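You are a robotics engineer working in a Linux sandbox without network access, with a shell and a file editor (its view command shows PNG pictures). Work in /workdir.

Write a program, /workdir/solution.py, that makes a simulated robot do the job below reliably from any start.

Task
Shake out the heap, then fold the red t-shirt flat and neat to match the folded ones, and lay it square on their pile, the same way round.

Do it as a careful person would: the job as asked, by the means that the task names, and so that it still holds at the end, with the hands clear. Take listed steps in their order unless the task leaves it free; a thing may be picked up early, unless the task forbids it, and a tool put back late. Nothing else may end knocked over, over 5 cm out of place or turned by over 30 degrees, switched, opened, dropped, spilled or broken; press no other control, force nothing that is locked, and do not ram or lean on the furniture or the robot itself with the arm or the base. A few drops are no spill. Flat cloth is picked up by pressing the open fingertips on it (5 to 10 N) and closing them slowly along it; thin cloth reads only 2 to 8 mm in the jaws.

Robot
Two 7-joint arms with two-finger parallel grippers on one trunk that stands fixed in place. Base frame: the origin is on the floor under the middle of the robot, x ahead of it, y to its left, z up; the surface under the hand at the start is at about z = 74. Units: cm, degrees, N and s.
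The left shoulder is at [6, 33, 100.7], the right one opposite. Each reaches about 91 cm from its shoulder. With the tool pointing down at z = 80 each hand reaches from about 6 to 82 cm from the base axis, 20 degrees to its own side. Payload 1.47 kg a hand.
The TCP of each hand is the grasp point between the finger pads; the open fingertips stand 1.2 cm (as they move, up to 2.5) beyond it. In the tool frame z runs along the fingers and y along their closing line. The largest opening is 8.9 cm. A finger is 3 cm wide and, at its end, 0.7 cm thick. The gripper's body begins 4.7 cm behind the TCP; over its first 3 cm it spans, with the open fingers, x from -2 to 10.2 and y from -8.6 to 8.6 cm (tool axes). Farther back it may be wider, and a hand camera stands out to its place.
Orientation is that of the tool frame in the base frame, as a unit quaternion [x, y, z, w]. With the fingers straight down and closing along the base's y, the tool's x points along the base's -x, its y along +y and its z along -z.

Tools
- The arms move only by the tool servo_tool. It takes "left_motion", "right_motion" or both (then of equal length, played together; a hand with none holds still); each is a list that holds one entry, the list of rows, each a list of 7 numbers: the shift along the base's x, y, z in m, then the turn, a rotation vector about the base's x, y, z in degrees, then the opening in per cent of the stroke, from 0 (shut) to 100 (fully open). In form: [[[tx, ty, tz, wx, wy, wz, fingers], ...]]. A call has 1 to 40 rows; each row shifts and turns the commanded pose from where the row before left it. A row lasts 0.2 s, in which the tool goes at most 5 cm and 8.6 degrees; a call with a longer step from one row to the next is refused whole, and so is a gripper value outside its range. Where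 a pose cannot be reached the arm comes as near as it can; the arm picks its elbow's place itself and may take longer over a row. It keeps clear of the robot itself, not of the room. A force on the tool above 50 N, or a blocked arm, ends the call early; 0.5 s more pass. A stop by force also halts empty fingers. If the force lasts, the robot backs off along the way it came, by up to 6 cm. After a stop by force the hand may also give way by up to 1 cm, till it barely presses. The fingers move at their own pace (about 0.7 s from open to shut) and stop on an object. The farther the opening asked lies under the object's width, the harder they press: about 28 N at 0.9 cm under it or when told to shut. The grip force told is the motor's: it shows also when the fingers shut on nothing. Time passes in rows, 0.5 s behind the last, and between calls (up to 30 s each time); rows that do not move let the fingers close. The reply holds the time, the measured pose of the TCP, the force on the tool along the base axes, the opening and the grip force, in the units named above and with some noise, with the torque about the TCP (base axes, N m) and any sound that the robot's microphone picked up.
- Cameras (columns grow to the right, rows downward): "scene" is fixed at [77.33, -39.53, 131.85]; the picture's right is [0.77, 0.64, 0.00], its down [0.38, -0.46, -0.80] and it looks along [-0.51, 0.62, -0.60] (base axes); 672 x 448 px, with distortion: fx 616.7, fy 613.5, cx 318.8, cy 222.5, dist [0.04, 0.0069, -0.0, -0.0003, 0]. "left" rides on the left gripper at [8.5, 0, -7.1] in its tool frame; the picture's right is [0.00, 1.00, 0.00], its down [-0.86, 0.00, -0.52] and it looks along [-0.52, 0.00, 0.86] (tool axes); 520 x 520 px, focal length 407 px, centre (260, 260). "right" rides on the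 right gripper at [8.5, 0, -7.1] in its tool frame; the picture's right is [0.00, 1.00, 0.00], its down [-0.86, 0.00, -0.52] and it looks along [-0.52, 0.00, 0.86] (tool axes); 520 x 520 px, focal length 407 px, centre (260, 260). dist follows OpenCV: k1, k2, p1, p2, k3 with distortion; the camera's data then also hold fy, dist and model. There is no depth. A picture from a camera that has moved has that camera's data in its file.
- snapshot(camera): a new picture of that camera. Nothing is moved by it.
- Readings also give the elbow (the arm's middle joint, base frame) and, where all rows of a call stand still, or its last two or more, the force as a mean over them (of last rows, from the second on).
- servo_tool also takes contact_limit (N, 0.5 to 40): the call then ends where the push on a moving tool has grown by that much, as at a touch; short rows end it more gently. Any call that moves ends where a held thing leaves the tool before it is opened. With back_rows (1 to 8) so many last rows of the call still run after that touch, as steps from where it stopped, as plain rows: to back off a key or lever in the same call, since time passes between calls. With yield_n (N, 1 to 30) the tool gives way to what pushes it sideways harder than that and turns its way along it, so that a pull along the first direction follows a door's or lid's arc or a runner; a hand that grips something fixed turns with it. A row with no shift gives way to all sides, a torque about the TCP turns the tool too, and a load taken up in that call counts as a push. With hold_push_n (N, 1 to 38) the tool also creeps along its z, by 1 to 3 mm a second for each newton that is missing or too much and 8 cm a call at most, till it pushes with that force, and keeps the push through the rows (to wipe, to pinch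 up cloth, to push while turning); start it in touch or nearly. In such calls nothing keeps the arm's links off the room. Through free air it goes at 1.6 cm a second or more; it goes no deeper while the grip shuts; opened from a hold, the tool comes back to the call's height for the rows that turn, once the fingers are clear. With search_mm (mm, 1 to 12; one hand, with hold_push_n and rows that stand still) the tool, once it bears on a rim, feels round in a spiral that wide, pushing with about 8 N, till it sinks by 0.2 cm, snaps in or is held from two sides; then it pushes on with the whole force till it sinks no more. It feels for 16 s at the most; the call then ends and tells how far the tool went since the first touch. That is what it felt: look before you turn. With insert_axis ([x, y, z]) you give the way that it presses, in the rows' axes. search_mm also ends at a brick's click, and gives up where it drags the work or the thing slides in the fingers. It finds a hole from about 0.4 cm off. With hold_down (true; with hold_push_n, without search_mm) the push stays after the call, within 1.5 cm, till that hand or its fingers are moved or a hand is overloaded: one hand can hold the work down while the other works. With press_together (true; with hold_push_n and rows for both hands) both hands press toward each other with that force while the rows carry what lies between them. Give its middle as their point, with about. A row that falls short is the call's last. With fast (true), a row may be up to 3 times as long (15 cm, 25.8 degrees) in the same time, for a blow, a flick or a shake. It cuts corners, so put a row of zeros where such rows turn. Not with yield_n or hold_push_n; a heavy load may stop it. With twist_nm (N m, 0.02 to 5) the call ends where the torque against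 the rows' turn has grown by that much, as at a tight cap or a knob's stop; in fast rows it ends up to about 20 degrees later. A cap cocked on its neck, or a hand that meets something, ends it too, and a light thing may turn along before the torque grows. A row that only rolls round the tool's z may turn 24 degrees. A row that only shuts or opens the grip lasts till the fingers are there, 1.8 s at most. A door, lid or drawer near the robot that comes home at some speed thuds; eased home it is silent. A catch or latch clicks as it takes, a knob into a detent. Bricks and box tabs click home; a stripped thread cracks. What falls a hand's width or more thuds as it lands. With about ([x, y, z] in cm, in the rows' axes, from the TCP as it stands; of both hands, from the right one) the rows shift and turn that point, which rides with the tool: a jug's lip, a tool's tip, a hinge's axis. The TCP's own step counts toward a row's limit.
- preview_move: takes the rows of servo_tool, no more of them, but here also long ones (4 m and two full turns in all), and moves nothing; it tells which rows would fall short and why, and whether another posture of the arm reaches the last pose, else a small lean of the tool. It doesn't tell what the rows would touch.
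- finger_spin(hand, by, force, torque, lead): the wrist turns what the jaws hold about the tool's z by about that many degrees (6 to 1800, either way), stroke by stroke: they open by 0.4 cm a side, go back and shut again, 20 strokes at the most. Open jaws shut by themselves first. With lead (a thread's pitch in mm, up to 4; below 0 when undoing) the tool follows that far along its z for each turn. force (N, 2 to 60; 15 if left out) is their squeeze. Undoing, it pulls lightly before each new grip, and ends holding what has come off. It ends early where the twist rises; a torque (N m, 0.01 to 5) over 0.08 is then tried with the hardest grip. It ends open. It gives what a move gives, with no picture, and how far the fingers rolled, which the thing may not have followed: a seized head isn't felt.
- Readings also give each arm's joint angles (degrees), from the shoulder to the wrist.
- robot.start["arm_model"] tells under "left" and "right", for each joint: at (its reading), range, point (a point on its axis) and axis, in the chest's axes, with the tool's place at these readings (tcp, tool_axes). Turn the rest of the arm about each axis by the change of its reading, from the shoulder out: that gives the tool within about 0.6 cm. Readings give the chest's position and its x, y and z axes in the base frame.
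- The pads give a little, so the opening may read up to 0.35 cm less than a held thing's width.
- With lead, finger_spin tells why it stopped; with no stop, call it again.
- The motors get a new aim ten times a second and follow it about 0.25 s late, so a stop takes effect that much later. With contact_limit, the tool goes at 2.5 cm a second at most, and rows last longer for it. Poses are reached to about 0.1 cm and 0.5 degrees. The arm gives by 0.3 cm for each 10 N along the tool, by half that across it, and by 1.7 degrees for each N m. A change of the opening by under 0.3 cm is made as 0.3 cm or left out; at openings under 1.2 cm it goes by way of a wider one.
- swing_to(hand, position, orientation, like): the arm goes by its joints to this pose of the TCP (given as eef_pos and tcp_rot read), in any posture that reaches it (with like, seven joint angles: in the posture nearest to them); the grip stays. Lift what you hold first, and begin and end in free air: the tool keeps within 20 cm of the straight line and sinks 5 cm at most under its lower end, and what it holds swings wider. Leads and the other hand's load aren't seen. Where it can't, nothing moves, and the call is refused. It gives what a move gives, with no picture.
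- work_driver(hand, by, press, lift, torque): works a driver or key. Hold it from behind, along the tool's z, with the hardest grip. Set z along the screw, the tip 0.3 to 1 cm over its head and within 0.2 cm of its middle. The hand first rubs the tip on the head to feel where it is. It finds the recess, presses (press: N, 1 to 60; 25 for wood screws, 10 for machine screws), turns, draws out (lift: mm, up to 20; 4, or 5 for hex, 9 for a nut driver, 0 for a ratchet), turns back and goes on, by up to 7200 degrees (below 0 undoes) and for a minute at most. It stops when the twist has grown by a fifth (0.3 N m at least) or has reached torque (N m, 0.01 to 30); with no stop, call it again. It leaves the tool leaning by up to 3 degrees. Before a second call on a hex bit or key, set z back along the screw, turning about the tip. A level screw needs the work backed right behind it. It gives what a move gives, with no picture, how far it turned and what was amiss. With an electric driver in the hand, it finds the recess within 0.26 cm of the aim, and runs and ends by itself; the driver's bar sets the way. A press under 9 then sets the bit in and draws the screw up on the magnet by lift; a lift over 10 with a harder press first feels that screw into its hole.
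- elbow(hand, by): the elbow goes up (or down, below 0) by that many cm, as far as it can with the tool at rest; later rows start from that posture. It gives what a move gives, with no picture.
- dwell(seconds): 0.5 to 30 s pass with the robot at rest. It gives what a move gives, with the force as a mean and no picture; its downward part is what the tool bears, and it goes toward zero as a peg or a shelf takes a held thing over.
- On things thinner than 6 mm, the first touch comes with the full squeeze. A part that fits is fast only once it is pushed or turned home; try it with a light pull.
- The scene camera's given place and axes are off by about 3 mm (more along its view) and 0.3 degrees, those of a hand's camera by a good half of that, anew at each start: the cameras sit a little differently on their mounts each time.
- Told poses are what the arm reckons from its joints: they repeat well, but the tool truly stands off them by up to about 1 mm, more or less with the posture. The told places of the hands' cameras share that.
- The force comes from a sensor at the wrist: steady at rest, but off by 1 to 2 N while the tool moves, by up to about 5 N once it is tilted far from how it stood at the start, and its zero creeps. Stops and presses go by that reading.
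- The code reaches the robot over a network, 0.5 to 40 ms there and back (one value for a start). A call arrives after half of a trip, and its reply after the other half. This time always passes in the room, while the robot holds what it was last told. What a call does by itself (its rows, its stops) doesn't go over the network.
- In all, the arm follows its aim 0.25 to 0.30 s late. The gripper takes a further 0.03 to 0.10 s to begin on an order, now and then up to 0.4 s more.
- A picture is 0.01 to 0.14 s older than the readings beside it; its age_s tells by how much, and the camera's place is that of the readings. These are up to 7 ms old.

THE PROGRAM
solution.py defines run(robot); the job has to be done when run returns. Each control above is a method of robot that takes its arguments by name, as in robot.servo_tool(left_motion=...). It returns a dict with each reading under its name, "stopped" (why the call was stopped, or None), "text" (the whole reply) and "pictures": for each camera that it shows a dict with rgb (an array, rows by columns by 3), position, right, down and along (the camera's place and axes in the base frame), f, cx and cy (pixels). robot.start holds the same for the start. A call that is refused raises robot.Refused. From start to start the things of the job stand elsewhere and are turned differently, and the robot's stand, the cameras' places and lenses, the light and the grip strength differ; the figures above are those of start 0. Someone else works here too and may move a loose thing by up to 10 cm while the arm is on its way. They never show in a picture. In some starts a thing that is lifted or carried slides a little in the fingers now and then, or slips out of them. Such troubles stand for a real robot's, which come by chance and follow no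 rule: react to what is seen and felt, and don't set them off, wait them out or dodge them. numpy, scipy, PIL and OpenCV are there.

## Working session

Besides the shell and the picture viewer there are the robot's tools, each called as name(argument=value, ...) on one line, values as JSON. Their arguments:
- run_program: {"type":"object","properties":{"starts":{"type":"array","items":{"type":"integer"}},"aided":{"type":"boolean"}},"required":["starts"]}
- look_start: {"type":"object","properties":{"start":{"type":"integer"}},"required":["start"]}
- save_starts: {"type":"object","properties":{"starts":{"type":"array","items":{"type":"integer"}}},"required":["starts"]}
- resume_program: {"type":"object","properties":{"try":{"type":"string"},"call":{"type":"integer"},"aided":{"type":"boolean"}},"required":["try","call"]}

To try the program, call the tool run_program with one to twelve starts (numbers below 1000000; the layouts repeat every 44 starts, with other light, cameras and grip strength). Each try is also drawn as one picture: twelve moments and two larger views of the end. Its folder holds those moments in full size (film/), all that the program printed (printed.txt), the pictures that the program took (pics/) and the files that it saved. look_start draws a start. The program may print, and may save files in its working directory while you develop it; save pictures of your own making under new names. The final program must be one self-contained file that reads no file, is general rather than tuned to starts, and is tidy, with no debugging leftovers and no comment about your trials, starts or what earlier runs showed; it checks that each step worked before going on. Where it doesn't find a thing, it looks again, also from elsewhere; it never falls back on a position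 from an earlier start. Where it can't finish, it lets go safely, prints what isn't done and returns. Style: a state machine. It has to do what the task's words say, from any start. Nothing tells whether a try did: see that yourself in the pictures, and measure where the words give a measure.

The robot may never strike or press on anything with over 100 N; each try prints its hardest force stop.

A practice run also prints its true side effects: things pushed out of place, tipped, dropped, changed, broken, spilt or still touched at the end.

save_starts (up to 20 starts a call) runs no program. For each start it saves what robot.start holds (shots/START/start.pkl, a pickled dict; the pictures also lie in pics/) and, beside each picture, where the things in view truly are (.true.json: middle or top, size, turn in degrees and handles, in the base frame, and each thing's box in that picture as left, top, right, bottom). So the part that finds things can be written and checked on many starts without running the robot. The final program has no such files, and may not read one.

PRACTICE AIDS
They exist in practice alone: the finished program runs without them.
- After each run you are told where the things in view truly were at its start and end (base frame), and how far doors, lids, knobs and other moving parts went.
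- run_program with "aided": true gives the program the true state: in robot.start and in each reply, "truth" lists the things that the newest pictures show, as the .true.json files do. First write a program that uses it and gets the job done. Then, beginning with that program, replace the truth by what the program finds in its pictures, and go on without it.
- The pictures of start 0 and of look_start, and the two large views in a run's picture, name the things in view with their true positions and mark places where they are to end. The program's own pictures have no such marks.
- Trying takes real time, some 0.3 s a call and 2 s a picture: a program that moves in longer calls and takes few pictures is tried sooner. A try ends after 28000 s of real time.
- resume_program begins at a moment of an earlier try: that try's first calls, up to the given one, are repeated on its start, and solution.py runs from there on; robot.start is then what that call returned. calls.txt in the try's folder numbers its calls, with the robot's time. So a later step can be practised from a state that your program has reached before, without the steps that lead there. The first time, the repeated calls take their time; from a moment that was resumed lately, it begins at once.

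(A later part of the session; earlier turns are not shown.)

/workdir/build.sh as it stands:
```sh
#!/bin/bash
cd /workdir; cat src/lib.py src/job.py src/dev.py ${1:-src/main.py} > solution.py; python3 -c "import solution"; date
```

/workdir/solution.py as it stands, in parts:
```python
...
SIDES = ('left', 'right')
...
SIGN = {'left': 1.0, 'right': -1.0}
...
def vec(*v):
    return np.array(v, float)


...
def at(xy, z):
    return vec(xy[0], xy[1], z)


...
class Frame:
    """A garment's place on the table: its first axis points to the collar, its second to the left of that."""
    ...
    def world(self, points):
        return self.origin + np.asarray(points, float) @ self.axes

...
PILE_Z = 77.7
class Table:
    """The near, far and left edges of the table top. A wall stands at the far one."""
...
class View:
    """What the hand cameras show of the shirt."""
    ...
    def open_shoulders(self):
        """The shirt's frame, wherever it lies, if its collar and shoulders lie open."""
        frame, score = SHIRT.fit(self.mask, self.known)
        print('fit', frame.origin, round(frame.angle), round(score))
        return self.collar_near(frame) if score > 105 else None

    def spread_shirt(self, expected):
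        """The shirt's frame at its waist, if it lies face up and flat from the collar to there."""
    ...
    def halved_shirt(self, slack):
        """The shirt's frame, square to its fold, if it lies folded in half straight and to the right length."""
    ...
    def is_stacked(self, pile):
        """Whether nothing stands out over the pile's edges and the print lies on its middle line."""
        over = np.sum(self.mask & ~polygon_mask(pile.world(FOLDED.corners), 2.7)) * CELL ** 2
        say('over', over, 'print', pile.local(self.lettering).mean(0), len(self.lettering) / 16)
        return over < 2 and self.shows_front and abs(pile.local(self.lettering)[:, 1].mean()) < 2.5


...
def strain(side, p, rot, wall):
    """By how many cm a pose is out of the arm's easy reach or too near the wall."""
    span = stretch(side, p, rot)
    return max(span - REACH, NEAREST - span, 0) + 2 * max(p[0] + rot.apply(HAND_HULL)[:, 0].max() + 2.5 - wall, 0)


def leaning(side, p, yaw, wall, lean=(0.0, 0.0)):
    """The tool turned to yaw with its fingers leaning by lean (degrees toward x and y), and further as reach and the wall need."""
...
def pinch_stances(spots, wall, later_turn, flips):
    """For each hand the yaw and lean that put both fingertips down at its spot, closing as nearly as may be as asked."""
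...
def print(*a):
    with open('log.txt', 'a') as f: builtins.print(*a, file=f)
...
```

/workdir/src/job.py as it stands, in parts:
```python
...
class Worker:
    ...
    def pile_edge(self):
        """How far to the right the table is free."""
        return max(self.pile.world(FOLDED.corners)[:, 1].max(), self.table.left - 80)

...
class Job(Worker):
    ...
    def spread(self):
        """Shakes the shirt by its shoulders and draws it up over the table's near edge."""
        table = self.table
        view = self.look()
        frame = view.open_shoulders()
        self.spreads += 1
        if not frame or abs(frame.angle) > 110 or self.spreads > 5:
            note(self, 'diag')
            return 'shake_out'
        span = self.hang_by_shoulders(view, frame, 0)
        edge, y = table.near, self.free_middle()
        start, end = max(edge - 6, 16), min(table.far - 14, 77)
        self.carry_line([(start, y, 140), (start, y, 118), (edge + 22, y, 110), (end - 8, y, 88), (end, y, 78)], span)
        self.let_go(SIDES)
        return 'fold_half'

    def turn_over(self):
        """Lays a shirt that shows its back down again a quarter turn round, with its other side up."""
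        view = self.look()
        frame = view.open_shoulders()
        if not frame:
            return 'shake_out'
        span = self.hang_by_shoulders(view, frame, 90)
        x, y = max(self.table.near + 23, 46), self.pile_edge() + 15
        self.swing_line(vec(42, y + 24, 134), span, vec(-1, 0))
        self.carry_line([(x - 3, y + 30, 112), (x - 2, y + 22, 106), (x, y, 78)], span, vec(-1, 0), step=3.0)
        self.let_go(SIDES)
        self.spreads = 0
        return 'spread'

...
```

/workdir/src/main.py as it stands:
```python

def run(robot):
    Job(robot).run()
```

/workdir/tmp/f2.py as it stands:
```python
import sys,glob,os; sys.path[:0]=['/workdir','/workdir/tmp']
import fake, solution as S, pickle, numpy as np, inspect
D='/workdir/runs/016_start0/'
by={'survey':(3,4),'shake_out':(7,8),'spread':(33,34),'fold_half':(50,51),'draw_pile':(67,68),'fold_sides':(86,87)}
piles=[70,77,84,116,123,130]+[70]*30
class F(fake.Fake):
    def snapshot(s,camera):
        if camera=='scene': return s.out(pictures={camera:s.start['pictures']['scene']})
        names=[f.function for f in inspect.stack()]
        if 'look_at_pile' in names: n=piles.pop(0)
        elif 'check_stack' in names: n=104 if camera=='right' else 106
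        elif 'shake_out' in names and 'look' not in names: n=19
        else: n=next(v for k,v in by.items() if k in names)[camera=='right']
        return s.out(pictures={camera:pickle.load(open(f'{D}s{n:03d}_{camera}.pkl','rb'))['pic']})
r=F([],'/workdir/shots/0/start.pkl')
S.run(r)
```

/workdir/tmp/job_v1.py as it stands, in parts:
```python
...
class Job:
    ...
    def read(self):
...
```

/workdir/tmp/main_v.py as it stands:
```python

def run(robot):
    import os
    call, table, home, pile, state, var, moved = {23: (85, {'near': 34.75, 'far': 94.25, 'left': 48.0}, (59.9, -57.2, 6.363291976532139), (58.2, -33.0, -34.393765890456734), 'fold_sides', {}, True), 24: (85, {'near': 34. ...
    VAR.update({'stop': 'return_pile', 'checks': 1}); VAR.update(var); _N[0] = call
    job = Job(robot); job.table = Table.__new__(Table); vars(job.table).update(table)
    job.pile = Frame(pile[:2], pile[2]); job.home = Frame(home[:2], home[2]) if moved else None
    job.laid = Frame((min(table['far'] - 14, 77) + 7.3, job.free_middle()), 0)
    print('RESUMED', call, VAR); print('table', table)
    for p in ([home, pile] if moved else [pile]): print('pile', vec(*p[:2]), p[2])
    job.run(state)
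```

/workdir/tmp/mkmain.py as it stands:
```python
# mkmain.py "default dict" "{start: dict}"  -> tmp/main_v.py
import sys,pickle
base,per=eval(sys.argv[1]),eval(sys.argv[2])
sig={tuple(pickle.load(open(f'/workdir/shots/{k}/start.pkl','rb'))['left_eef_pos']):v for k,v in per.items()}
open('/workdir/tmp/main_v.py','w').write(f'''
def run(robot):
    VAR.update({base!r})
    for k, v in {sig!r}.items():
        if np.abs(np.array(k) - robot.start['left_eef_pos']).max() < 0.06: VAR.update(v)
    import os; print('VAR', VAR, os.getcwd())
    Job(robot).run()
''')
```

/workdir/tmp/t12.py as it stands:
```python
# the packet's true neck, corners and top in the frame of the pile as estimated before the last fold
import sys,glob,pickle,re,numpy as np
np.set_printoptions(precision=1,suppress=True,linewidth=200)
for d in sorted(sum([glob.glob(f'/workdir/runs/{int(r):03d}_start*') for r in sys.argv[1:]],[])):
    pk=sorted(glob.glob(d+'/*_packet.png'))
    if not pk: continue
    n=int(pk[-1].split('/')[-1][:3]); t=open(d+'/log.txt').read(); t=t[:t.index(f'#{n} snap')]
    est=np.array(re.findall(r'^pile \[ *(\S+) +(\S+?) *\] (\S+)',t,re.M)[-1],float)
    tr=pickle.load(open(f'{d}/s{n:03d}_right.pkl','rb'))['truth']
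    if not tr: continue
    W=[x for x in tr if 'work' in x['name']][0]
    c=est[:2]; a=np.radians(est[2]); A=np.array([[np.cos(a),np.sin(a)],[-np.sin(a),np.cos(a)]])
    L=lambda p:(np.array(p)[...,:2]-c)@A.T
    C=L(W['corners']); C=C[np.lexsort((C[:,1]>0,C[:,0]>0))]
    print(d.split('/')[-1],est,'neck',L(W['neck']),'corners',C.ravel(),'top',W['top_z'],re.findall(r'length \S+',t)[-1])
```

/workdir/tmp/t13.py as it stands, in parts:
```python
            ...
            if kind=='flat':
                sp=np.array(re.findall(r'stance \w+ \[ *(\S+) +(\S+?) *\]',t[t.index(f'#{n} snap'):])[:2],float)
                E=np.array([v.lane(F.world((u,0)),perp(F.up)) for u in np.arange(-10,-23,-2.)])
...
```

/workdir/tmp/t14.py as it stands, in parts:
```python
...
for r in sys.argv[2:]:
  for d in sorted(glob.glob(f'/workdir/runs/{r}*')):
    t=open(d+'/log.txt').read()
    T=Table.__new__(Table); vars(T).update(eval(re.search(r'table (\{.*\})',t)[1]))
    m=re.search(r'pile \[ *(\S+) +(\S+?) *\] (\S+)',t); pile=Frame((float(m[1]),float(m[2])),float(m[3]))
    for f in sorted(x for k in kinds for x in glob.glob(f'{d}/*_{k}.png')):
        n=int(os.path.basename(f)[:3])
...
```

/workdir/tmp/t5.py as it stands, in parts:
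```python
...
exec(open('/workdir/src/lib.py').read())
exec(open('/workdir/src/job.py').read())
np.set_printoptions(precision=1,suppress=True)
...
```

```bash
cd /workdir && ./build.sh && cat > tmp/t10.py <<'E'
import sys; sys.path[:0]=['/workdir']
import solution
from solution import *
import builtins,glob,re,os
solution.print=lambda *a:None; last=['']
def say(*a): last[0]=' '.join(map(str,a))
solution.say=say
for d in sorted(x for r in sys.argv[2:] for x in glob.glob(f'/workdir/runs/{r}*')):
    t=open(d+'/log.txt').read()
    T=Table.__new__(Table); vars(T).update(eval(re.search(r'table (\{.*\})',t)[1]))
    m=re.search(r'pile \[ *(\S+) +(\S+?) *\] (\S+)',t); pile=Frame((float(m[1]),float(m[2])),float(m[3]))
    for f in sorted(x for k in sys.argv[1].split(',') for x in glob.glob(f'{d}/*_{k}.png')):
        n=int(os.path.basename(f)[:3]); kind=f.split('_')[-1][:-4]; last[0]=''
        L=lambda n,c:pickle.load(open(f'{d}/s{n:03d}_{c}.pkl','rb'))['pic']
        if kind=='packet':
            m=re.findall(r'^pile \[ *(\S+) +(\S+?) *\] (\S+)',t[:t.index(f'#{n} snap')],re.M)[-1]
            r=View([L(n,'right')],T,None,PILE_Z+2).is_stacked(Frame((float(m[0]),float(m[1])),float(m[2])))
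        else:
            v=View([L(n-1,'left'),L(n,'right')],T,pile,74.7 if kind=='halved' else 74.4)
            if kind=='flat': c=v.open_shoulders(); r=c and v.spread_shirt(c,1)
            else: r=v.halved_shirt(1)
        builtins.print(d.split('/')[-1].replace('start',''),'ok' if r else 'NO',last[0])
E
cd tmp/w && python3 ../t10.py flat 016 017 | cut -c1-110; python3 ../t10.py halved,packet 017 023 025| sed 's/H \[[^]]*\]//' | paste - - ; cat > ../t15.py <<'E'
import sys; sys.path[:0]=['/workdir']
from solution import *
import builtins
for near,left,pe in [(20,48,-32),(20,63,-17),(27,52,-21),(35,48,-32),(35,63,-17),(35,50,-20)]:
    far=near+60; x,y=max(near+23,46),pe+15; out=[]
    for m in [(42,y+24,134),(x-3,y+30,112),(x-2,y+22,106),(x,y,78)]:
        for s in SIDES:
            p=vec(*m)+at(SIGN[s]*17*vec(-1,0),0)
            out.append(min(strain(s,p,leaning(s,p,yaw,far),far) for yaw in (0,))); 
    o=[]
    for fr,later in ((Frame((x,y-6.5),-90),0),(Frame((min(far-14,77)+7,(left+pe)/2),0),0),(Frame((min(far-14,77)+7,(left+pe)/2),0),90)):
        o.append({s:(round(a),b) for s,(a,b) in pinch_stances({s:(fr.world((-6.5,17*SIGN[s])),fr.up) for s in SIDES},far,later-fr.angle).items()})
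    builtins.print(near,left,pe,np.array(out),o)
E
python3 ../t15.py
```

```text
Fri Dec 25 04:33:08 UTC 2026
016_0 ok S [83.2 12.3] angle -2.3 taper -0.7 sides [-23.2  23.4] collar [ 0.1 -0.4] 2.1
016_1 NO S [79.9  9.2] angle 3.4 taper -7.5 sides [-22.2  23.5] collar [-0.7 -1.1] -2.8
016_2 NO S [71.7 13.4] angle -4.0 taper 9.2 sides [-21.3  23.3] collar [ 0.4 -0.8] 2.2
016_23 ok S [81.9 16.1] angle -1.4 taper -0.3 sides [-22.3  23.3] collar [ 0.6 -0.9] 3.6
016_30 ok S [83.9  8.8] angle -2.8 taper 1.4 sides [-20.6  23.6] collar [-0.7  0.7] 5.0
016_37 NO S [78.9  9.8] angle 6.1 taper -9.9 sides [-20.9  24.2] collar [-0.9 -1.6] -3.2
016_6 ok S [73.  23.3] angle 0.7 taper 2.8 sides [-21.4  23.1] collar [-0.8  1.4] 6.8
016_9 NO S [86.1 10.9] angle 6.9 taper -11.0 sides [-21.   24.6] collar [-0.2 -2.5] -2.0
017_0 ok S [82.7 11.9] angle -1.0 taper 0.5 sides [-22.1  24.2] collar [-0.6  0.3] 3.7
017_1 ok S [77.9  7.3] angle -0.2 taper -1.5 sides [-23.2  22.6] collar [ 0.3 -0.4] 0.0
017_1 NO 
017_1 ok S [77.9  7.4] angle -0.3 taper 0.3 sides [-21.3  23.7] collar [ 0.2 -0.5] -1.2
017_16 ok S [83. 14.] angle 0.7 taper 0.0 sides [-21.5  24. ] collar [-0.1  0. ] 0.0
017_2 ok S [72.3 13. ] angle 0.8 taper 0.0 sides [-22.   23.1] collar [ 0.2 -0.5] -0.7
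017_2 ok S [73.2 12.6] angle 2.6 taper 2.5 sides [-20.4  24.4] collar [-0.2  0.4] -0.6
017_20 ok S [77.7  8.1] angle 0.1 taper 0.3 sides [-22.1  23.9] collar [-0.5  0.3] 3.8
017_27 ok S [72.4  7.2] angle -0.7 taper 4.3 sides [-21.4  23.6] collar [-0.9  0.9] 2.5
017_30 ok S [83.5  7.6] angle 1.7 taper -3.1 sides [-22.5  22. ] collar [-0.1 -0.7] 0.8
017_34 NO S [85.5 21.8] angle 4.9 taper -4.1 sides [-19.7  23.7] collar [ 0.2 -2.1] -4.3
017_34 ok S [85.  19.8] angle -1.2 taper 2.0 sides [-21.1  24.7] collar [ 0.3 -1.3] 0.1
017_37 ok S [77.9  8.1] angle 1.6 taper -2.3 sides [-22.1  23.3] collar [0.2 0.2] -0.4
017_9 NO S [86.3 11.9] angle 12.4 taper -4.7 sides [-18.6  24.8] collar [-1.5 -2.3] -6.0
017_9 NO S [84.2  8.5] angle 3.9 taper 1.5 sides [-20.   25.4] collar [ 0.1 -1.1] -0.7
017_0 NO  -1 skew -0.4 length 37.9 sides [-25.4  23.9]	017_1 ok  1 skew -1.6 length 35.7 sides [-24.8  23.8]
017_16 ok  -1 skew -4.3 length 37.6 sides [-27.   21.3]	017_2 ok  1 skew -4.0 length 37.1 sides [-26.3  22.2]
017_2 ok  2 skew -1.9 length 36.4 sides [-25.2  23.4]	017_20 ok  1 skew 0.0 length 37.3 sides [-24.1  24.2]
017_20 ok over 1.3125 chest [-0.6  0.4] 0.6	017_27 ok  1 skew 0.3 length 37.3 sides [-24.1  24.9]
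017_27 ok over 0.0 chest [-0.2  0.3] -2.1	017_30 ok  0 skew -0.3 length 36.1 sides [-23.9  24.6]
017_30 ok over 0.0 chest [-0.6  1.3] -1.5	017_34 NO 
017_34 ok  3 skew -0.5 length 36.0 sides [-24.1  24.7]	017_34 ok over 0.0 chest [-1.3  0. ] -0.9
017_37 ok  2 skew -0.3 length 36.4 sides [-24.7  24.1]	017_37 ok over 0.0 chest [-0.9  1.1] 0.5
017_9 NO 	017_9 ok  0 skew -1.7 length 36.2 sides [-24.8  23. ]
017_9 ok over 0.0 chest [0.3 0.3] 0.4	023_30 ok over 0.0 chest [-0.3  1.8] -0.7
025_20 ok over 0.0 chest [-1.   1.6] 1.9	
20 48 -32 [0 0 0 0 0 0 0 0] [{'left': (-10, 20), 'right': (0, 0)}, {'left': (90, 0), 'right': (90, 0)}, {'left': (-90, 0), 'right': (-90, 0)}]
20 63 -17 [0 0 0 0 0 0 0 0] [{'left': (0, 0), 'right': (0, 0)}, {'left': (90, 0), 'right': (90, 20)}, {'left': (-90, 0), 'right': (90, 20)}]
27 52 -21 [0 0 0 0 0 0 0 0] [{'left': (0, 10), 'right': (0, 10)}, {'left': (-90, 0), 'right': (80, 30)}, {'left': (-90, 0), 'right': (80, 30)}]Traceback (most recent call last):
  File "/workdir/tmp/w/../t15.py", line 12, in <module>
    o.append({s:(round(a),b) for s,(a,b) in pinch_stances({s:(fr.world((-6.5,17*SIGN[s])),fr.up) for s in SIDES},far,later-fr.angle).items()})
                                            ~~~~~~~~~~~~~^^^^^^^^^^^^^^^^^^^^^^^^^^^^^^^^^^^^^^^^^^^^^^^^^^^^^^^^^^^^^^^^^^^^^^^^^^^
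  File "/workdir/solution.py", line 520, in pinch_stances
    raise Setback('the cloth is out of reach')
solution.Setback: the cloth is out of reach
```

```bash
cd /workdir && cat > tmp/t15.py <<'E'
import sys; sys.path[:0]=['/workdir']
from solution import *
import builtins
for near,left,pe in [(20,63,-17),(27,52,-21),(35,48,-32),(35,63,-17),(35,50,-20)]:
    far=near+60; x,y=max(near+21,46),max(pe+14,-8); out=[]
    for m in [(42,y+22,134),(44,y+28,112),(46,y+20,104),(x,y,78)]:
        for s in SIDES:
            p=vec(*m)+at(SIGN[s]*17*vec(-1,0),0)
            out.append(min(strain(s,p,leaning(s,p,yaw,far),far) for yaw in (0,))); 
    o=[]
    for fr,later in ((Frame((x,y-7.5),-90),0),(Frame((min(far-14,77)+7,(left+pe)/2),0),0),(Frame((min(far-14,77)+7,(left+pe)/2),0),90)):
      try: o.append({s[0]:(round(a),b) for s,(a,b) in pinch_stances({s:(fr.world((-6.5,17*SIGN[s])),fr.up) for s in SIDES},far,later-fr.angle).items()})
      except Setback: o.append(None)
    builtins.print(near,left,pe,np.array(out),o)
E
cd tmp/w; python3 ../t15.py; python3 -c "
import pickle;L=pickle.load(open('../all_layouts.pkl','rb'));print(type(L));print(list(L.items())[0] if hasattr(L,'items') else L[0])"
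```

```text
20 63 -17 [0 0 0 0 0 0 0 0] [{'l': (0, 0), 'r': (0, 0)}, {'l': (90, 0), 'r': (90, 20)}, {'l': (-90, 0), 'r': (90, 20)}]
27 52 -21 [0 0 0 0 0 0 0 0] [{'l': (0, 10), 'r': (0, 0)}, {'l': (-90, 0), 'r': (80, 30)}, {'l': (-90, 0), 'r': (80, 30)}]
35 48 -32 [0 0 0 0 0 0 0 0] [{'l': (-10, 30), 'r': (0, 20)}, {'l': (-70, 20), 'r': (70, 30)}, {'l': (-70, 20), 'r': (70, 30)}]
35 63 -17 [0 0 0 0 0 0 0 0] [{'l': (-10, 20), 'r': (0, 20)}, {'l': (70, 20), 'r': (60, 50)}, {'l': (-60, 20), 'r': (60, 50)}]
35 50 -20 [0 0 0 0 0 0 0 0] [{'l': (0, 30), 'r': (0, 40)}, {'l': (-70, 20), 'r': (70, 40)}, {'l': (-70, 20), 'r': (70, 40)}]
<class 'list'>
(0, 30.000000000000004, 56.4, -51.2, -16.0)
```

```bash
cd /workdir && python3 - <<'E'
s=open('/workdir/src/job.py').read()
s=s.replace("x, y = max(self.table.near + 23, 46), self.pile_edge() + 15","x, y = max(self.table.near + 21, 46), max(self.pile_edge() + 14, -8)")
s=s.replace("vec(42, y + 24, 134)","vec(42, y + 22, 134)").replace("[(x - 3, y + 30, 112), (x - 2, y + 22, 106), (x, y, 78)]","[(x - 4, y + 28, 112), (x - 4, y + 20, 104), (x, y, 78)]")
s=s.replace("min(table.far - 14, 77)","min(table.far - 14, 75)")
open('/workdir/src/job.py','w').write(s)
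E
python3 tmp/mkmain.py "dict(most=20)" "{13:dict(flip=1),38:dict(flip=1),40:dict(drop='H'),24:dict(drop='P')}" && ./build.sh tmp/main_v.py && cd tmp/w && python3 ../f2.py | tail -12
```

```text
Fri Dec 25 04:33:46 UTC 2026
D span 86.1
S [83.2 12.3] angle -2.3 taper -0.7 sides [-23.2  23.4] collar [ 0.1 -0.4] 2.1
H [69.1 24.3] 0 skew -1.7 length 36.6 sides [-25.5  23.7]
slid 2 [0. 0.] 3
H [69.  24.2] 0 skew -1.7 length 36.6 sides [-25.5  23.5]
near [-17.  -19.9 -18.6 -18.1] far [15.6 17.1 16.9 16.4] right [-14.7 -14.7 -15.1] left [13.9 13.9 14.1] top None
over 0.0 chest [-0.7 -0.9] 1.4
slid 4 [-0.  0.] 0
```

run_program(starts=[13,38,40,24,7,8,10,33,35,9,3,5], aided=true)

```text
start 13: the program ran to its end; ended at 554 s after 260 calls; force stops 0; side effects: none; picture: runs/026_start13/film.png
truly, at the start (base frame, cm): red work t-shirt middle [45.7, -3.7, 78.4], its own corners (two of the hem, then the upper outer ends) [[36.3, -4.5, 74.3], [46.7, -1.9, 74.2], [37.6, -16.2, 75.2], [38.8, 2.2, 74.1]], the middle of its top edge [56.6, -6.9, 74.4], 12% lying open; folded red t-shirt middle [49.9, -47.9, 76.9], turned -99.0 degrees; folded red t-shirt middle [51.4, -47.9, 74.9], turned -101.0 degrees
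truly, at the end (base frame, cm): red work t-shirt middle [42.9, 23.3, 74.6], its own corners (two of the hem, then the upper outer ends) [[56.4, 46.5, 74.5], [57.1, -0.2, 74.2], [48.2, -3.9, 74.1], [50.1, 50.4, 74.6]], the middle of its top edge [59.8, 22.4, 74.2], 51% lying open; yellow cloth middle [40.3, 77.3, 76.0], its own corners [[47.1, 87.0, 74.1], [39.9, 80.9, 74.1], [26.6, 77.1, 74.1], [50.6, 69.7, 74.1]], 32% lying open
D span 64.6
D span 68.9
swing refused right [ 18.1 -27.1  94.5] it found no way there; nothing moved
SETBACK in spread a hand is empty
swing refused right [ 14.3 -26.   94.3] it found no way there; nothing moved
SETBACK in spread a move was cut short
swing refused right [ 14.3 -26.1  94.3] it found no way there; nothing moved
SETBACK in spread a move was cut short
swing refused right [ 14.3 -26.   94.3] it found no way there; nothing moved
SETBACK in spread a move was cut short
swing refused right [ 14.3 -26.2  94.3] it found no way there; nothing moved
SETBACK in spread a move was cut short
D span 65.6
D span 70.6
S [77.1 13.6] angle 4.3 taper -1.6 sides [-17.9  24.3] collar [ 0.3 -2.4] -4.0
S [77.2 14.5] angle 0.6 taper 3.8 sides [-22.3  22.9] collar [-0.  -0.9] 4.4

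start 38: the program ran to its end; ended at 520 s after 235 calls; force stops 0; side effects: none; picture: runs/026_start38/film.png
truly, at the start (base frame, cm): red work t-shirt middle [47.4, -13.2, 78.4], its own corners (two of the hem, then the upper outer ends) [[56.7, -12.5, 74.3], [46.3, -15.1, 74.2], [55.4, -0.7, 75.2], [54.2, -19.2, 74.1]], the middle of its top edge [36.4, -10.1, 74.4], 12% lying open; folded red t-shirt middle [50.7, -46.2, 76.9], turned -73.0 degrees; folded red t-shirt middle [51.8, -45.3, 74.9], turned -75.0 degrees
truly, at the end (base frame, cm): red work t-shirt middle [49.6, -45.7, 79.1], its own corners (two of the hem, then the upper outer ends) [[62.5, -40.2, 78.1], [64.4, -46.5, 78.1], [54.6, -42.4, 79.2], [52.6, -50.6, 78.0]], the middle of its top edge [66.1, -40.7, 78.2], 28% lying open
D span 72.0
D span 58.4
S [78.9  9.5] angle 2.1 taper 6.1 sides [-18.9  23.9] collar [-1.1  1.3] 3.9
S [79.4  7.3] angle -4.2 taper 8.5 sides [-21.5  20.7] collar [-2.2 -0.3] 2.6
S [80.8  9.2] angle -4.2 taper 2.3 sides [-21.9  22.6] collar [-2.7  0.6] 7.4
H [62. 22.] 1 skew -1.0 length 35.3 sides [-23.9  23.6]
slid 3 [-0.3  0.6] -2
H [62. 22.] 1 skew -1.0 length 35.3 sides [-24.2  23.6]
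near [-17.6 -18.  -17.3 -17.7] far [15.6 16.5 16.2 15.2] right [-13.1 -14.5 -13.6] left [13.9 14.4 13.9] top 83.1
over 0.0 chest [-1.7  1. ] 0.8
slid 2 [0.3 0.9] -3

start 40: the program ran to its end; ended at 554 s after 254 calls; force stops 0; side effects: none; picture: runs/026_start40/film.png
truly, at the start (base frame, cm): red work t-shirt middle [47.4, -13.2, 78.4], its own corners (two of the hem, then the upper outer ends) [[56.7, -12.5, 74.3], [46.3, -15.1, 74.2], [55.4, -0.7, 75.2], [54.2, -19.2, 74.1]], the middle of its top edge [36.4, -10.1, 74.4], 12% lying open; folded red t-shirt middle [53.5, -46.7, 76.9], turned -98.0 degrees; folded red t-shirt middle [55.1, -46.8, 74.9], turned -100.0 degrees
truly, at the end (base frame, cm): red work t-shirt middle [49.0, 11.9, 73.9], its own corners (two of the hem, then the upper outer ends) [[21.8, 26.4, 67.2], [19.5, -4.5, 61.8], [61.0, -9.2, 74.1], [62.7, 33.6, 74.6]], the middle of its top edge [71.6, 7.2, 74.2], 68% lying open
D span 71.4
S [77.2  7.5] angle -1.9 taper 0.3 sides [-21.9  24.1] collar [ 0.5 -1. ] 0.4
SETBACK in fold_half test
SETBACK in shake_out the shirt is not in view
SETBACK in shake_out the shirt is not in view
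D span 66.6
D span 68.8
S [77.9  8.8] angle 5.8 taper 1.6 sides [-14.2  24.5] collar [-0.7 -2.1] -6.1
S [78.8 10. ] angle 4.8 taper 2.7 sides [-15.9  24.3] collar [-1.3 -1.7] -4.3
S [79.8  9.5] angle 1.4 taper 5.9 sides [-17.1  23.1] collar [-1.7  0.5] 5.5

start 24: the program ran to its end; ended at 623 s after 298 calls; force stops 0; side effects: none; picture: runs/026_start24/film.png
truly, at the start (base frame, cm): red work t-shirt middle [50.7, -3.7, 78.4], its own corners (two of the hem, then the upper outer ends) [[41.3, -4.5, 74.3], [51.7, -1.9, 74.2], [42.6, -16.2, 75.2], [43.8, 2.2, 74.1]], the middle of its top edge [61.6, -6.9, 74.4], 12% lying open; folded red t-shirt middle [56.0, -49.7, 76.9], turned -76.0 degrees
truly, at the end (base frame, cm): red work t-shirt middle [45.6, 19.3, 75.1], its own corners (two of the hem, then the upper outer ends) [[33.3, -19.4, 74.2], [66.5, -2.0, 75.1], [50.8, 46.5, 74.5], [62.1, 21.0, 74.1]], the middle of its top edge [36.3, 41.3, 74.2], 50% lying open
D span 68.0
SETBACK in spread a move was cut short
S [83.9 15.1] angle 1.1 taper 0.3 sides [-22.5  22.5] collar [-1.  2.] 9.2
H [68.2 25.7] -1 skew -4.2 length 36.4 sides [-27.3  21.7]
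slid 2 [-0.5  0.3] 2
H [68.2 25.7] -1 skew -4.2 length 36.4 sides [-27.3  21.7]
SETBACK in fold_sides test
slid 2 [1.2 0.4] -2
D span 68.0
SETBACK in spread a hand is empty
D span 68.5
D span 65.9
SETBACK in spread a hand is empty

start 7: the program ran to its end; ended at 284 s after 125 calls; force stops 0; side effects: none; picture: runs/026_start7/film.png
truly, at the start (base frame, cm): red work t-shirt middle [47.3, -8.2, 78.4], its own corners (two of the hem, then the upper outer ends) [[56.7, -7.5, 74.3], [46.3, -10.1, 74.2], [55.4, 4.3, 75.2], [54.2, -14.2, 74.1]], the middle of its top edge [36.4, -5.1, 74.4], 12% lying open; folded red t-shirt middle [51.8, -49.0, 76.9], turned -79.0 degrees; folded red t-shirt middle [53.1, -47.6, 74.9], turned -82.0 degrees
truly, at the end (base frame, cm): red work t-shirt middle [49.1, -48.8, 79.3], its own corners (two of the hem, then the upper outer ends) [[58.9, -47.5, 78.6], [62.8, -49.7, 78.1], [55.1, -44.2, 79.1], [54.4, -53.9, 78.0]], the middle of its top edge [67.6, -44.9, 78.1], 28% lying open
D span 71.4
S [77.2 12.1] angle -2.4 taper 4.2 sides [-22.8  23.1] collar [-1.3  0.5] 5.7
H [62.8 23.4] 0 skew -0.4 length 36.1 sides [-24.6  23.6]
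slid 2 [-0.7  0.2] -1
H [62.8 23.4] 0 skew -0.4 length 36.1 sides [-24.7  23.6]
near [-18.6 -19.2 -18.2 -18.1] far [16.2 17.4 17.5 15.3] right [-13.2 -14.2 -13.2] left [13.  13.5 13.3] top 82.6
over 0.0 chest [-1.3 -0.1] -0.7
slid 2 [-0.3  0.2] 2

start 8: the program ran to its end; ended at 284 s after 130 calls; force stops 0; side effects: none; picture: runs/026_start8/film.png
truly, at the start (base frame, cm): red work t-shirt middle [47.4, -13.2, 78.4], its own corners (two of the hem, then the upper outer ends) [[56.7, -12.5, 74.3], [46.3, -15.1, 74.2], [55.4, -0.7, 75.2], [54.2, -19.2, 74.1]], the middle of its top edge [36.4, -10.1, 74.4], 12% lying open; folded red t-shirt middle [50.1, -46.7, 76.9], turned -75.0 degrees; folded red t-shirt middle [51.3, -45.7, 74.9], turned -78.0 degrees
truly, at the end (base frame, cm): red work t-shirt middle [49.1, -46.6, 79.1], its own corners (two of the hem, then the upper outer ends) [[62.6, -38.5, 78.1], [64.1, -47.5, 78.1], [54.0, -40.5, 78.9], [54.1, -50.2, 78.0]], the middle of its top edge [66.3, -42.4, 78.2], 29% lying open
D span 72.9
S [78.2  9.1] angle -1.2 taper -1.3 sides [-23.   23.7] collar [-0.3 -0.5] 4.2
H [62.8 23.5] -1 skew -2.2 length 35.7 sides [-25.3  23.2]
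slid 2 [-0.5 -0.3] 4
H [62.7 23.6] -1 skew -2.3 length 35.6 sides [-25.3  23.2]
near [-18.3 -18.1 -17.8 -17.6] far [15.5 17.  17.6 15.9] right [-12.7 -14.1 -13.5] left [13.7 14.2 14.2] top 81.7
over 0.0 chest [-1.9  0. ] 0.6
slid 3 [0.4 0.4] 0

start 10: the program ran to its end; ended at 293 s after 130 calls; force stops 0; side effects: none; picture: runs/026_start10/film.png
truly, at the start (base frame, cm): red work t-shirt middle [57.3, -3.2, 78.4], its own corners (two of the hem, then the upper outer ends) [[66.7, -2.5, 74.3], [56.3, -5.1, 74.2], [65.4, 9.3, 75.2], [64.2, -9.2, 74.1]], the middle of its top edge [46.4, -0.1, 74.4], 12% lying open; folded red t-shirt middle [60.2, -39.1, 76.9], turned -93.0 degrees; folded red t-shirt middle [61.9, -39.2, 74.9], turned -95.0 degrees
truly, at the end (base frame, cm): red work t-shirt middle [58.9, -38.6, 79.1], its own corners (two of the hem, then the upper outer ends) [[73.4, -40.4, 78.1], [72.4, -48.0, 78.1], [61.7, -37.8, 78.9], [65.5, -45.9, 78.0]], the middle of its top edge [76.1, -39.7, 78.6], 28% lying open
D span 70.2
S [82.8 18.5] angle 2.0 taper -0.8 sides [-21.2  24.4] collar [ 0.3 -2. ] -2.0
H [72.5 21.8] 1 skew 0.7 length 35.2 sides [-22.5  25.8]
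slid 3 [-0.5  0.1] 2
H [72.5 21.7] 1 skew 0.9 length 35.1 sides [-22.4  25.8]
near [-16.7 -16.9 -17.1 -17.5] far [17.4 18.1 16.9 14.8] right [-13.1 -14.4 -13.8] left [13.1 14.  13.8] top 82.0
over 0.0 chest [-1.1  0.7] -5.8
slid 2 [0.2 0.4] -2

start 33: the program ran to its end; ended at 271 s after 131 calls; force stops 0; side effects: none; picture: runs/026_start33/film.png
truly, at the start (base frame, cm): red work t-shirt middle [52.3, -8.2, 78.4], its own corners (two of the hem, then the upper outer ends) [[61.7, -7.5, 74.3], [51.3, -10.1, 74.2], [60.4, 4.3, 75.2], [59.2, -14.2, 74.1]], the middle of its top edge [41.4, -5.1, 74.4], 12% lying open; folded red t-shirt middle [64.3, -44.7, 76.9], turned -94.0 degrees
truly, at the end (base frame, cm): red work t-shirt middle [63.3, -44.8, 79.2], its own corners (two of the hem, then the upper outer ends) [[78.0, -42.2, 78.0], [76.8, -51.2, 78.0], [70.2, -40.9, 79.1], [65.5, -48.7, 78.0]], the middle of its top edge [81.0, -46.4, 78.1], 29% lying open
D span 72.8
S [83.1 12.5] angle -1.9 taper 1.9 sides [-22.4  23.7] collar [ 0.  -0.5] 1.4
H [67.4 23.8] -2 skew -2.6 length 36.3 sides [-26.2  22.8]
slid 2 [-0.6 -0.1] 2
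H [67.4 23.8] -2 skew -2.6 length 36.3 sides [-26.2  22.9]
near [-18.3 -18.2 -17.4 -17.3] far [15.5 17.3 17.6 16.2] right [-13.  -14.5 -13.9] left [12.8 14.3 14. ] top 82.1
over 0.0 chest [-1.7 -0.4] 1.5
slid 3 [ 0.4 -0.3] 1

start 35: the program ran to its end; ended at 270 s after 130 calls; force stops 0; side effects: none; picture: runs/026_start35/film.png
truly, at the start (base frame, cm): red work t-shirt middle [42.3, -8.3, 78.4], its own corners (two of the hem, then the upper outer ends) [[51.7, -7.5, 74.3], [41.3, -10.1, 74.2], [50.4, 4.3, 75.2], [49.2, -14.2, 74.1]], the middle of its top edge [31.4, -5.1, 74.4], 12% lying open; folded red t-shirt middle [50.7, -41.8, 76.9], turned -81.0 degrees; folded red t-shirt middle [52.0, -40.2, 74.9], turned -83.0 degrees
truly, at the end (base frame, cm): red work t-shirt middle [49.3, -43.5, 79.2], its own corners (two of the hem, then the upper outer ends) [[63.2, -36.1, 78.1], [63.2, -45.3, 78.1], [55.9, -42.3, 78.1], [52.3, -47.6, 78.0]], the middle of its top edge [67.1, -40.7, 78.1], 30% lying open
D span 73.8
S [72.2 12.2] angle -2.1 taper 1.5 sides [-22.3  23.1] collar [ 0.5 -0.8] 0.8
H [62.8 24.4] 0 skew -2.4 length 35.6 sides [-25.4  22.8]
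slid 3 [0.1 0.4] -2
H [62.8 24.4] 0 skew -2.4 length 35.6 sides [-25.5  22.8]
near [-17.9 -18.  -17.6 -17.8] far [15.3 17.3 17.6 15.9] right [-13.7 -15.1 -13.8] left [14.3 14.3 13.7] top 83.3
over 0.0 chest [-1.6  0.4] -0.2
slid 2 [ 0.2 -1.3] 0

start 9: the program ran to its end; ended at 293 s after 132 calls; force stops 0; side effects: none; picture: runs/026_start9/film.png
truly, at the start (base frame, cm): red work t-shirt middle [57.4, -13.2, 78.4], its own corners (two of the hem, then the upper outer ends) [[66.7, -12.5, 74.3], [56.3, -15.1, 74.2], [65.4, -0.7, 75.2], [64.2, -19.2, 74.1]], the middle of its top edge [46.4, -10.1, 74.4], 12% lying open; folded red t-shirt middle [60.7, -50.8, 76.9], turned -88.0 degrees; folded red t-shirt middle [62.4, -50.2, 74.9], turned -91.0 degrees
truly, at the end (base frame, cm): red work t-shirt middle [60.1, -51.6, 79.1], its own corners (two of the hem, then the upper outer ends) [[73.0, -52.5, 78.1], [73.7, -59.6, 78.1], [64.1, -49.9, 78.8], [68.1, -59.3, 78.0]], the middle of its top edge [78.3, -50.0, 78.1], 29% lying open
D span 70.5
S [82.1  8.8] angle 2.3 taper -0.2 sides [-21.7  24.1] collar [ 0.3 -1.5] 1.0
H [72.7 21.2] 2 skew 2.7 length 36.1 sides [-22.4  25.9]
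slid 2 [-0.5  0.1] -1
H [72.7 21.2] 2 skew 2.7 length 36.1 sides [-22.3  25.9]
near [-17.7 -17.3 -17.2 -17.8] far [17.8 17.8 17.6 15.2] right [-13.2 -14.  -13.3] left [12.9 13.6 13.7] top 81.9
over 0.4375 chest [-0.5  1.4] -4.3
slid 3 [ 0.9 -0.8] -1

start 3: the program ran to its end; ended at 292 s after 132 calls; force stops 0; side effects: none; picture: runs/026_start3/film.png
truly, at the start (base frame, cm): red work t-shirt middle [50.7, -3.7, 78.4], its own corners (two of the hem, then the upper outer ends) [[41.3, -4.5, 74.3], [51.7, -1.9, 74.2], [42.6, -16.3, 75.2], [43.8, 2.2, 74.1]], the middle of its top edge [61.6, -6.9, 74.4], 12% lying open; folded red t-shirt middle [53.3, -42.5, 76.9], turned -88.0 degrees; folded red t-shirt middle [54.8, -41.8, 74.9], turned -90.0 degrees
truly, at the end (base frame, cm): red work t-shirt middle [52.8, -42.2, 79.3], its own corners (two of the hem, then the upper outer ends) [[63.7, -43.3, 78.4], [65.8, -45.9, 78.1], [58.9, -40.4, 79.7], [59.2, -49.2, 78.0]], the middle of its top edge [71.2, -41.2, 78.1], 29% lying open
D span 68.7
S [81.6 12.5] angle 0.9 taper 0.8 sides [-21.6  24.6] collar [-0.5  0.9] 4.4
H [67.8 23.4] 1 skew 0.5 length 36.2 sides [-24.1  24.4]
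slid 2 [-0.  0.] 3
H [67.8 23.3] 1 skew 0.6 length 36.2 sides [-24.3  24.7]
near [-18.8 -19.1 -18.5 -18.5] far [17.1 18.2 17.6 15.4] right [-12.8 -14.5 -13.5] left [12.7 13.8 13.4] top 82.5
over 0.0 chest [-0.9  0.7] -2.9
slid 3 [ 1.3 -0.1] 2

start 5: the program ran to its end; ended at 294 s after 132 calls; force stops 0; side effects: none; picture: runs/026_start5/film.png
truly, at the start (base frame, cm): red work t-shirt middle [50.7, -3.7, 78.4], its own corners (two of the hem, then the upper outer ends) [[41.3, -4.5, 74.3], [51.7, -1.9, 74.2], [42.6, -16.2, 75.2], [43.8, 2.2, 74.1]], the middle of its top edge [61.6, -6.9, 74.4], 12% lying open; folded red t-shirt middle [54.8, -39.2, 76.9], turned -73.0 degrees; folded red t-shirt middle [56.0, -38.4, 74.9], turned -76.0 degrees
truly, at the end (base frame, cm): red work t-shirt middle [54.7, -40.2, 79.1], its own corners (two of the hem, then the upper outer ends) [[67.6, -36.0, 78.1], [69.8, -43.0, 78.1], [59.8, -35.0, 78.8], [62.0, -45.2, 78.0]], the middle of its top edge [72.4, -35.9, 78.1], 29% lying open
D span 67.9
S [81.9 14.8] angle 2.2 taper 0.7 sides [-21.6  24.2] collar [ 0.8 -0.4] 0.4
H [68.3 23. ] 1 skew -0.7 length 35.9 sides [-24.4  24.3]
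slid 3 [-0.5  0.1] 4
H [68.2 22.9] 0 skew -1.2 length 36.0 sides [-24.4  24.1]
near [-18.1 -18.  -18.  -17.7] far [16.6 18.2 17.9 16.2] right [-12.6 -14.  -13.3] left [13.  13.5 13.4] top 81.4
over 0.0 chest [-0.7  0.1] -1.7
slid 2 [ 1.4 -0.5] -3
```

```bash
cd /workdir; python3 tmp/sheet.py 026 diag,flat,half,packet,side 205 2000 7 8 10 33 35 9 3 5; python3 tmp/t12.py 26
```

```text
026_start10 [ 58.3 -32.9 -32.5] neck [16.1  0.1] corners [-16.  -13.9 -16.3  12.7  14.8 -12.3  16.7  13.5] top 82.0 length 35.1
026_start3 [ 53.5 -33.  -32.3] neck [15.8  0.2] corners [-17.5 -12.5 -18.   11.4  14.8 -13.3  16.4  13.1] top 82.5 length 36.2
026_start33 [ 52.9 -33.1 -32.8] neck [16.6 -0.3] corners [-17.5 -12.3 -17.6  11.6  15.9 -13.7  15.5  13.6] top 82.1 length 36.3
026_start35 [ 47.1 -32.6 -37.1] neck [16.1  0.1] corners [-18.1 -12.5 -15.2  14.2  15.  -13.1  14.6  14.2] top 83.3 length 35.6
026_start38 [ 48.  -33.4 -36.6] neck [15.6  0.8] corners [-17.8 -12.  -16.6  12.9  15.  -12.8  15.6  13.2] top 83.1 length 35.3
026_start5 [ 53.5 -32.9 -31.3] neck [16.9 -0.4] corners [-17.9 -12.3 -18.2  12.5  15.6 -12.4  16.2  13.7] top 81.4 length 36.0
026_start7 [ 47.8 -32.8 -36. ] neck [16.3  0.1] corners [-16.8 -12.8 -18.   11.   15.  -13.1  15.4  13.4] top 82.6 length 36.1
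026_start8 [ 48.2 -33.3 -31.5] neck [16.2 -0.3] corners [-18.1 -12.6 -18.1  12.   15.3 -13.4  15.1  13.7] top 81.7 length 35.6
026_start9 [ 58.  -32.9 -35.8] neck [17.   1.3] corners [-17.  -12.8 -17.9  11.3  14.1 -13.4  17.5  13.9] top 81.9 length 36.1
```

View /workdir/tmp/m.png

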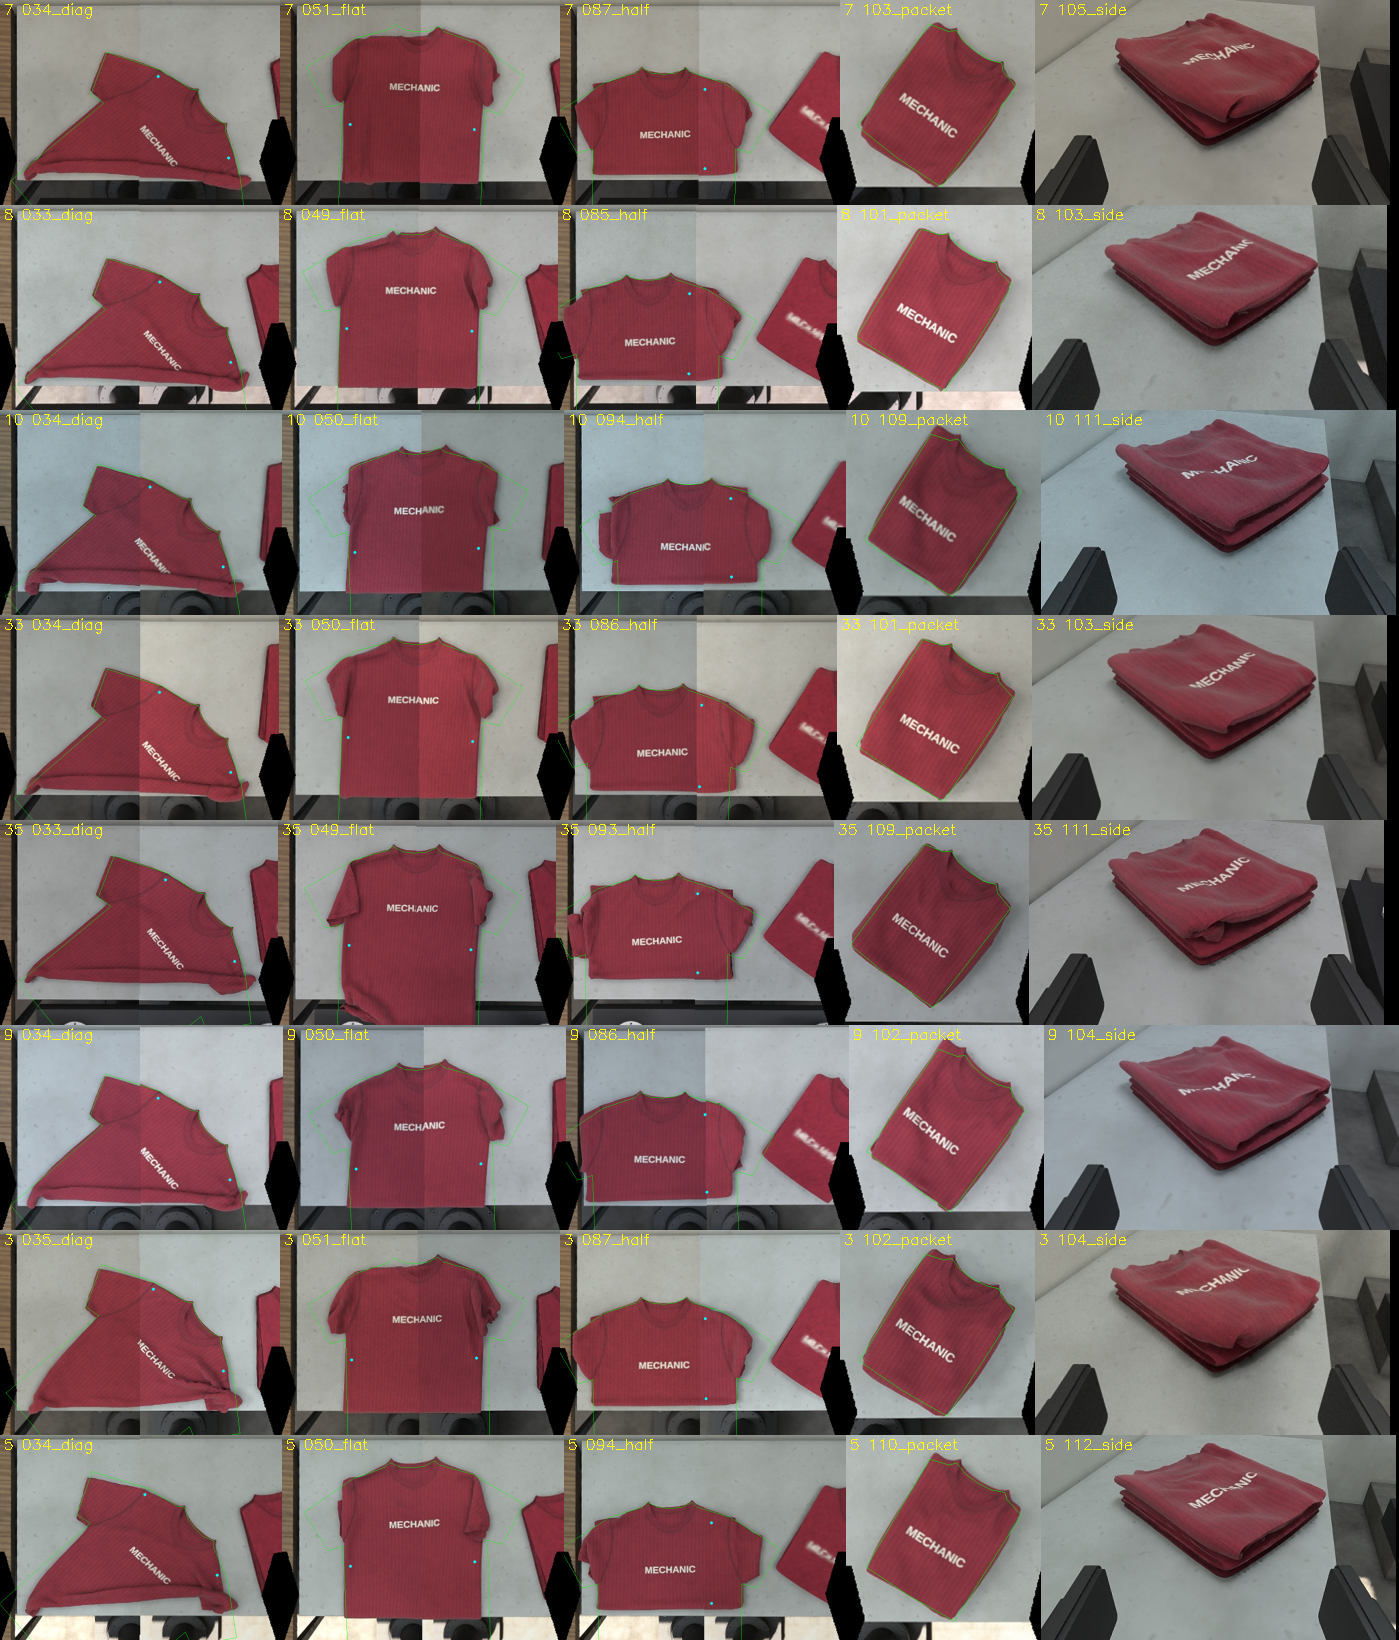

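```bash
cd /workdir && python3 tmp/sheet.py 026 heap,tail,diag,flat,halved 150 2000 13 38 40 24; for k in 13 38 40 24; do echo $k $(grep -h "^STATE\|SETBACK" runs/026_start$k/log.txt | sed 's/STATE //; s/SETBACK in [a-z_]*/!/' | tr '\n' ','); done
```

```text
13 survey,shake_out,spread,fold_half,turn_over,spread,shake_out,spread,! a hand is empty,spread,! a move was cut short,spread,! a move was cut short,spread,! a move was cut short,spread,! a move was cut short,spread,shake_out,spread,shake_out,spread,fold_half,spread,fold_half,draw_pile,
38 survey,shake_out,spread,fold_half,turn_over,spread,shake_out,spread,fold_half,spread,fold_half,spread,fold_half,draw_pile,fold_sides,check_stack,return_pile,
40 survey,shake_out,spread,fold_half,! test,fold_half,spread,shake_out,! the shirt is not in view,shake_out,! the shirt is not in view,shake_out,spread,shake_out,spread,fold_half,spread,fold_half,spread,fold_half,spread,fold_half,spread,shake_out,
24 survey,shake_out,spread,! a move was cut short,spread,fold_half,draw_pile,fold_sides,! test,fold_sides,start_over,shake_out,spread,! a hand is empty,spread,shake_out,spread,fold_half,spread,fold_half,spread,shake_out,spread,! a hand is empty,spread,
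```

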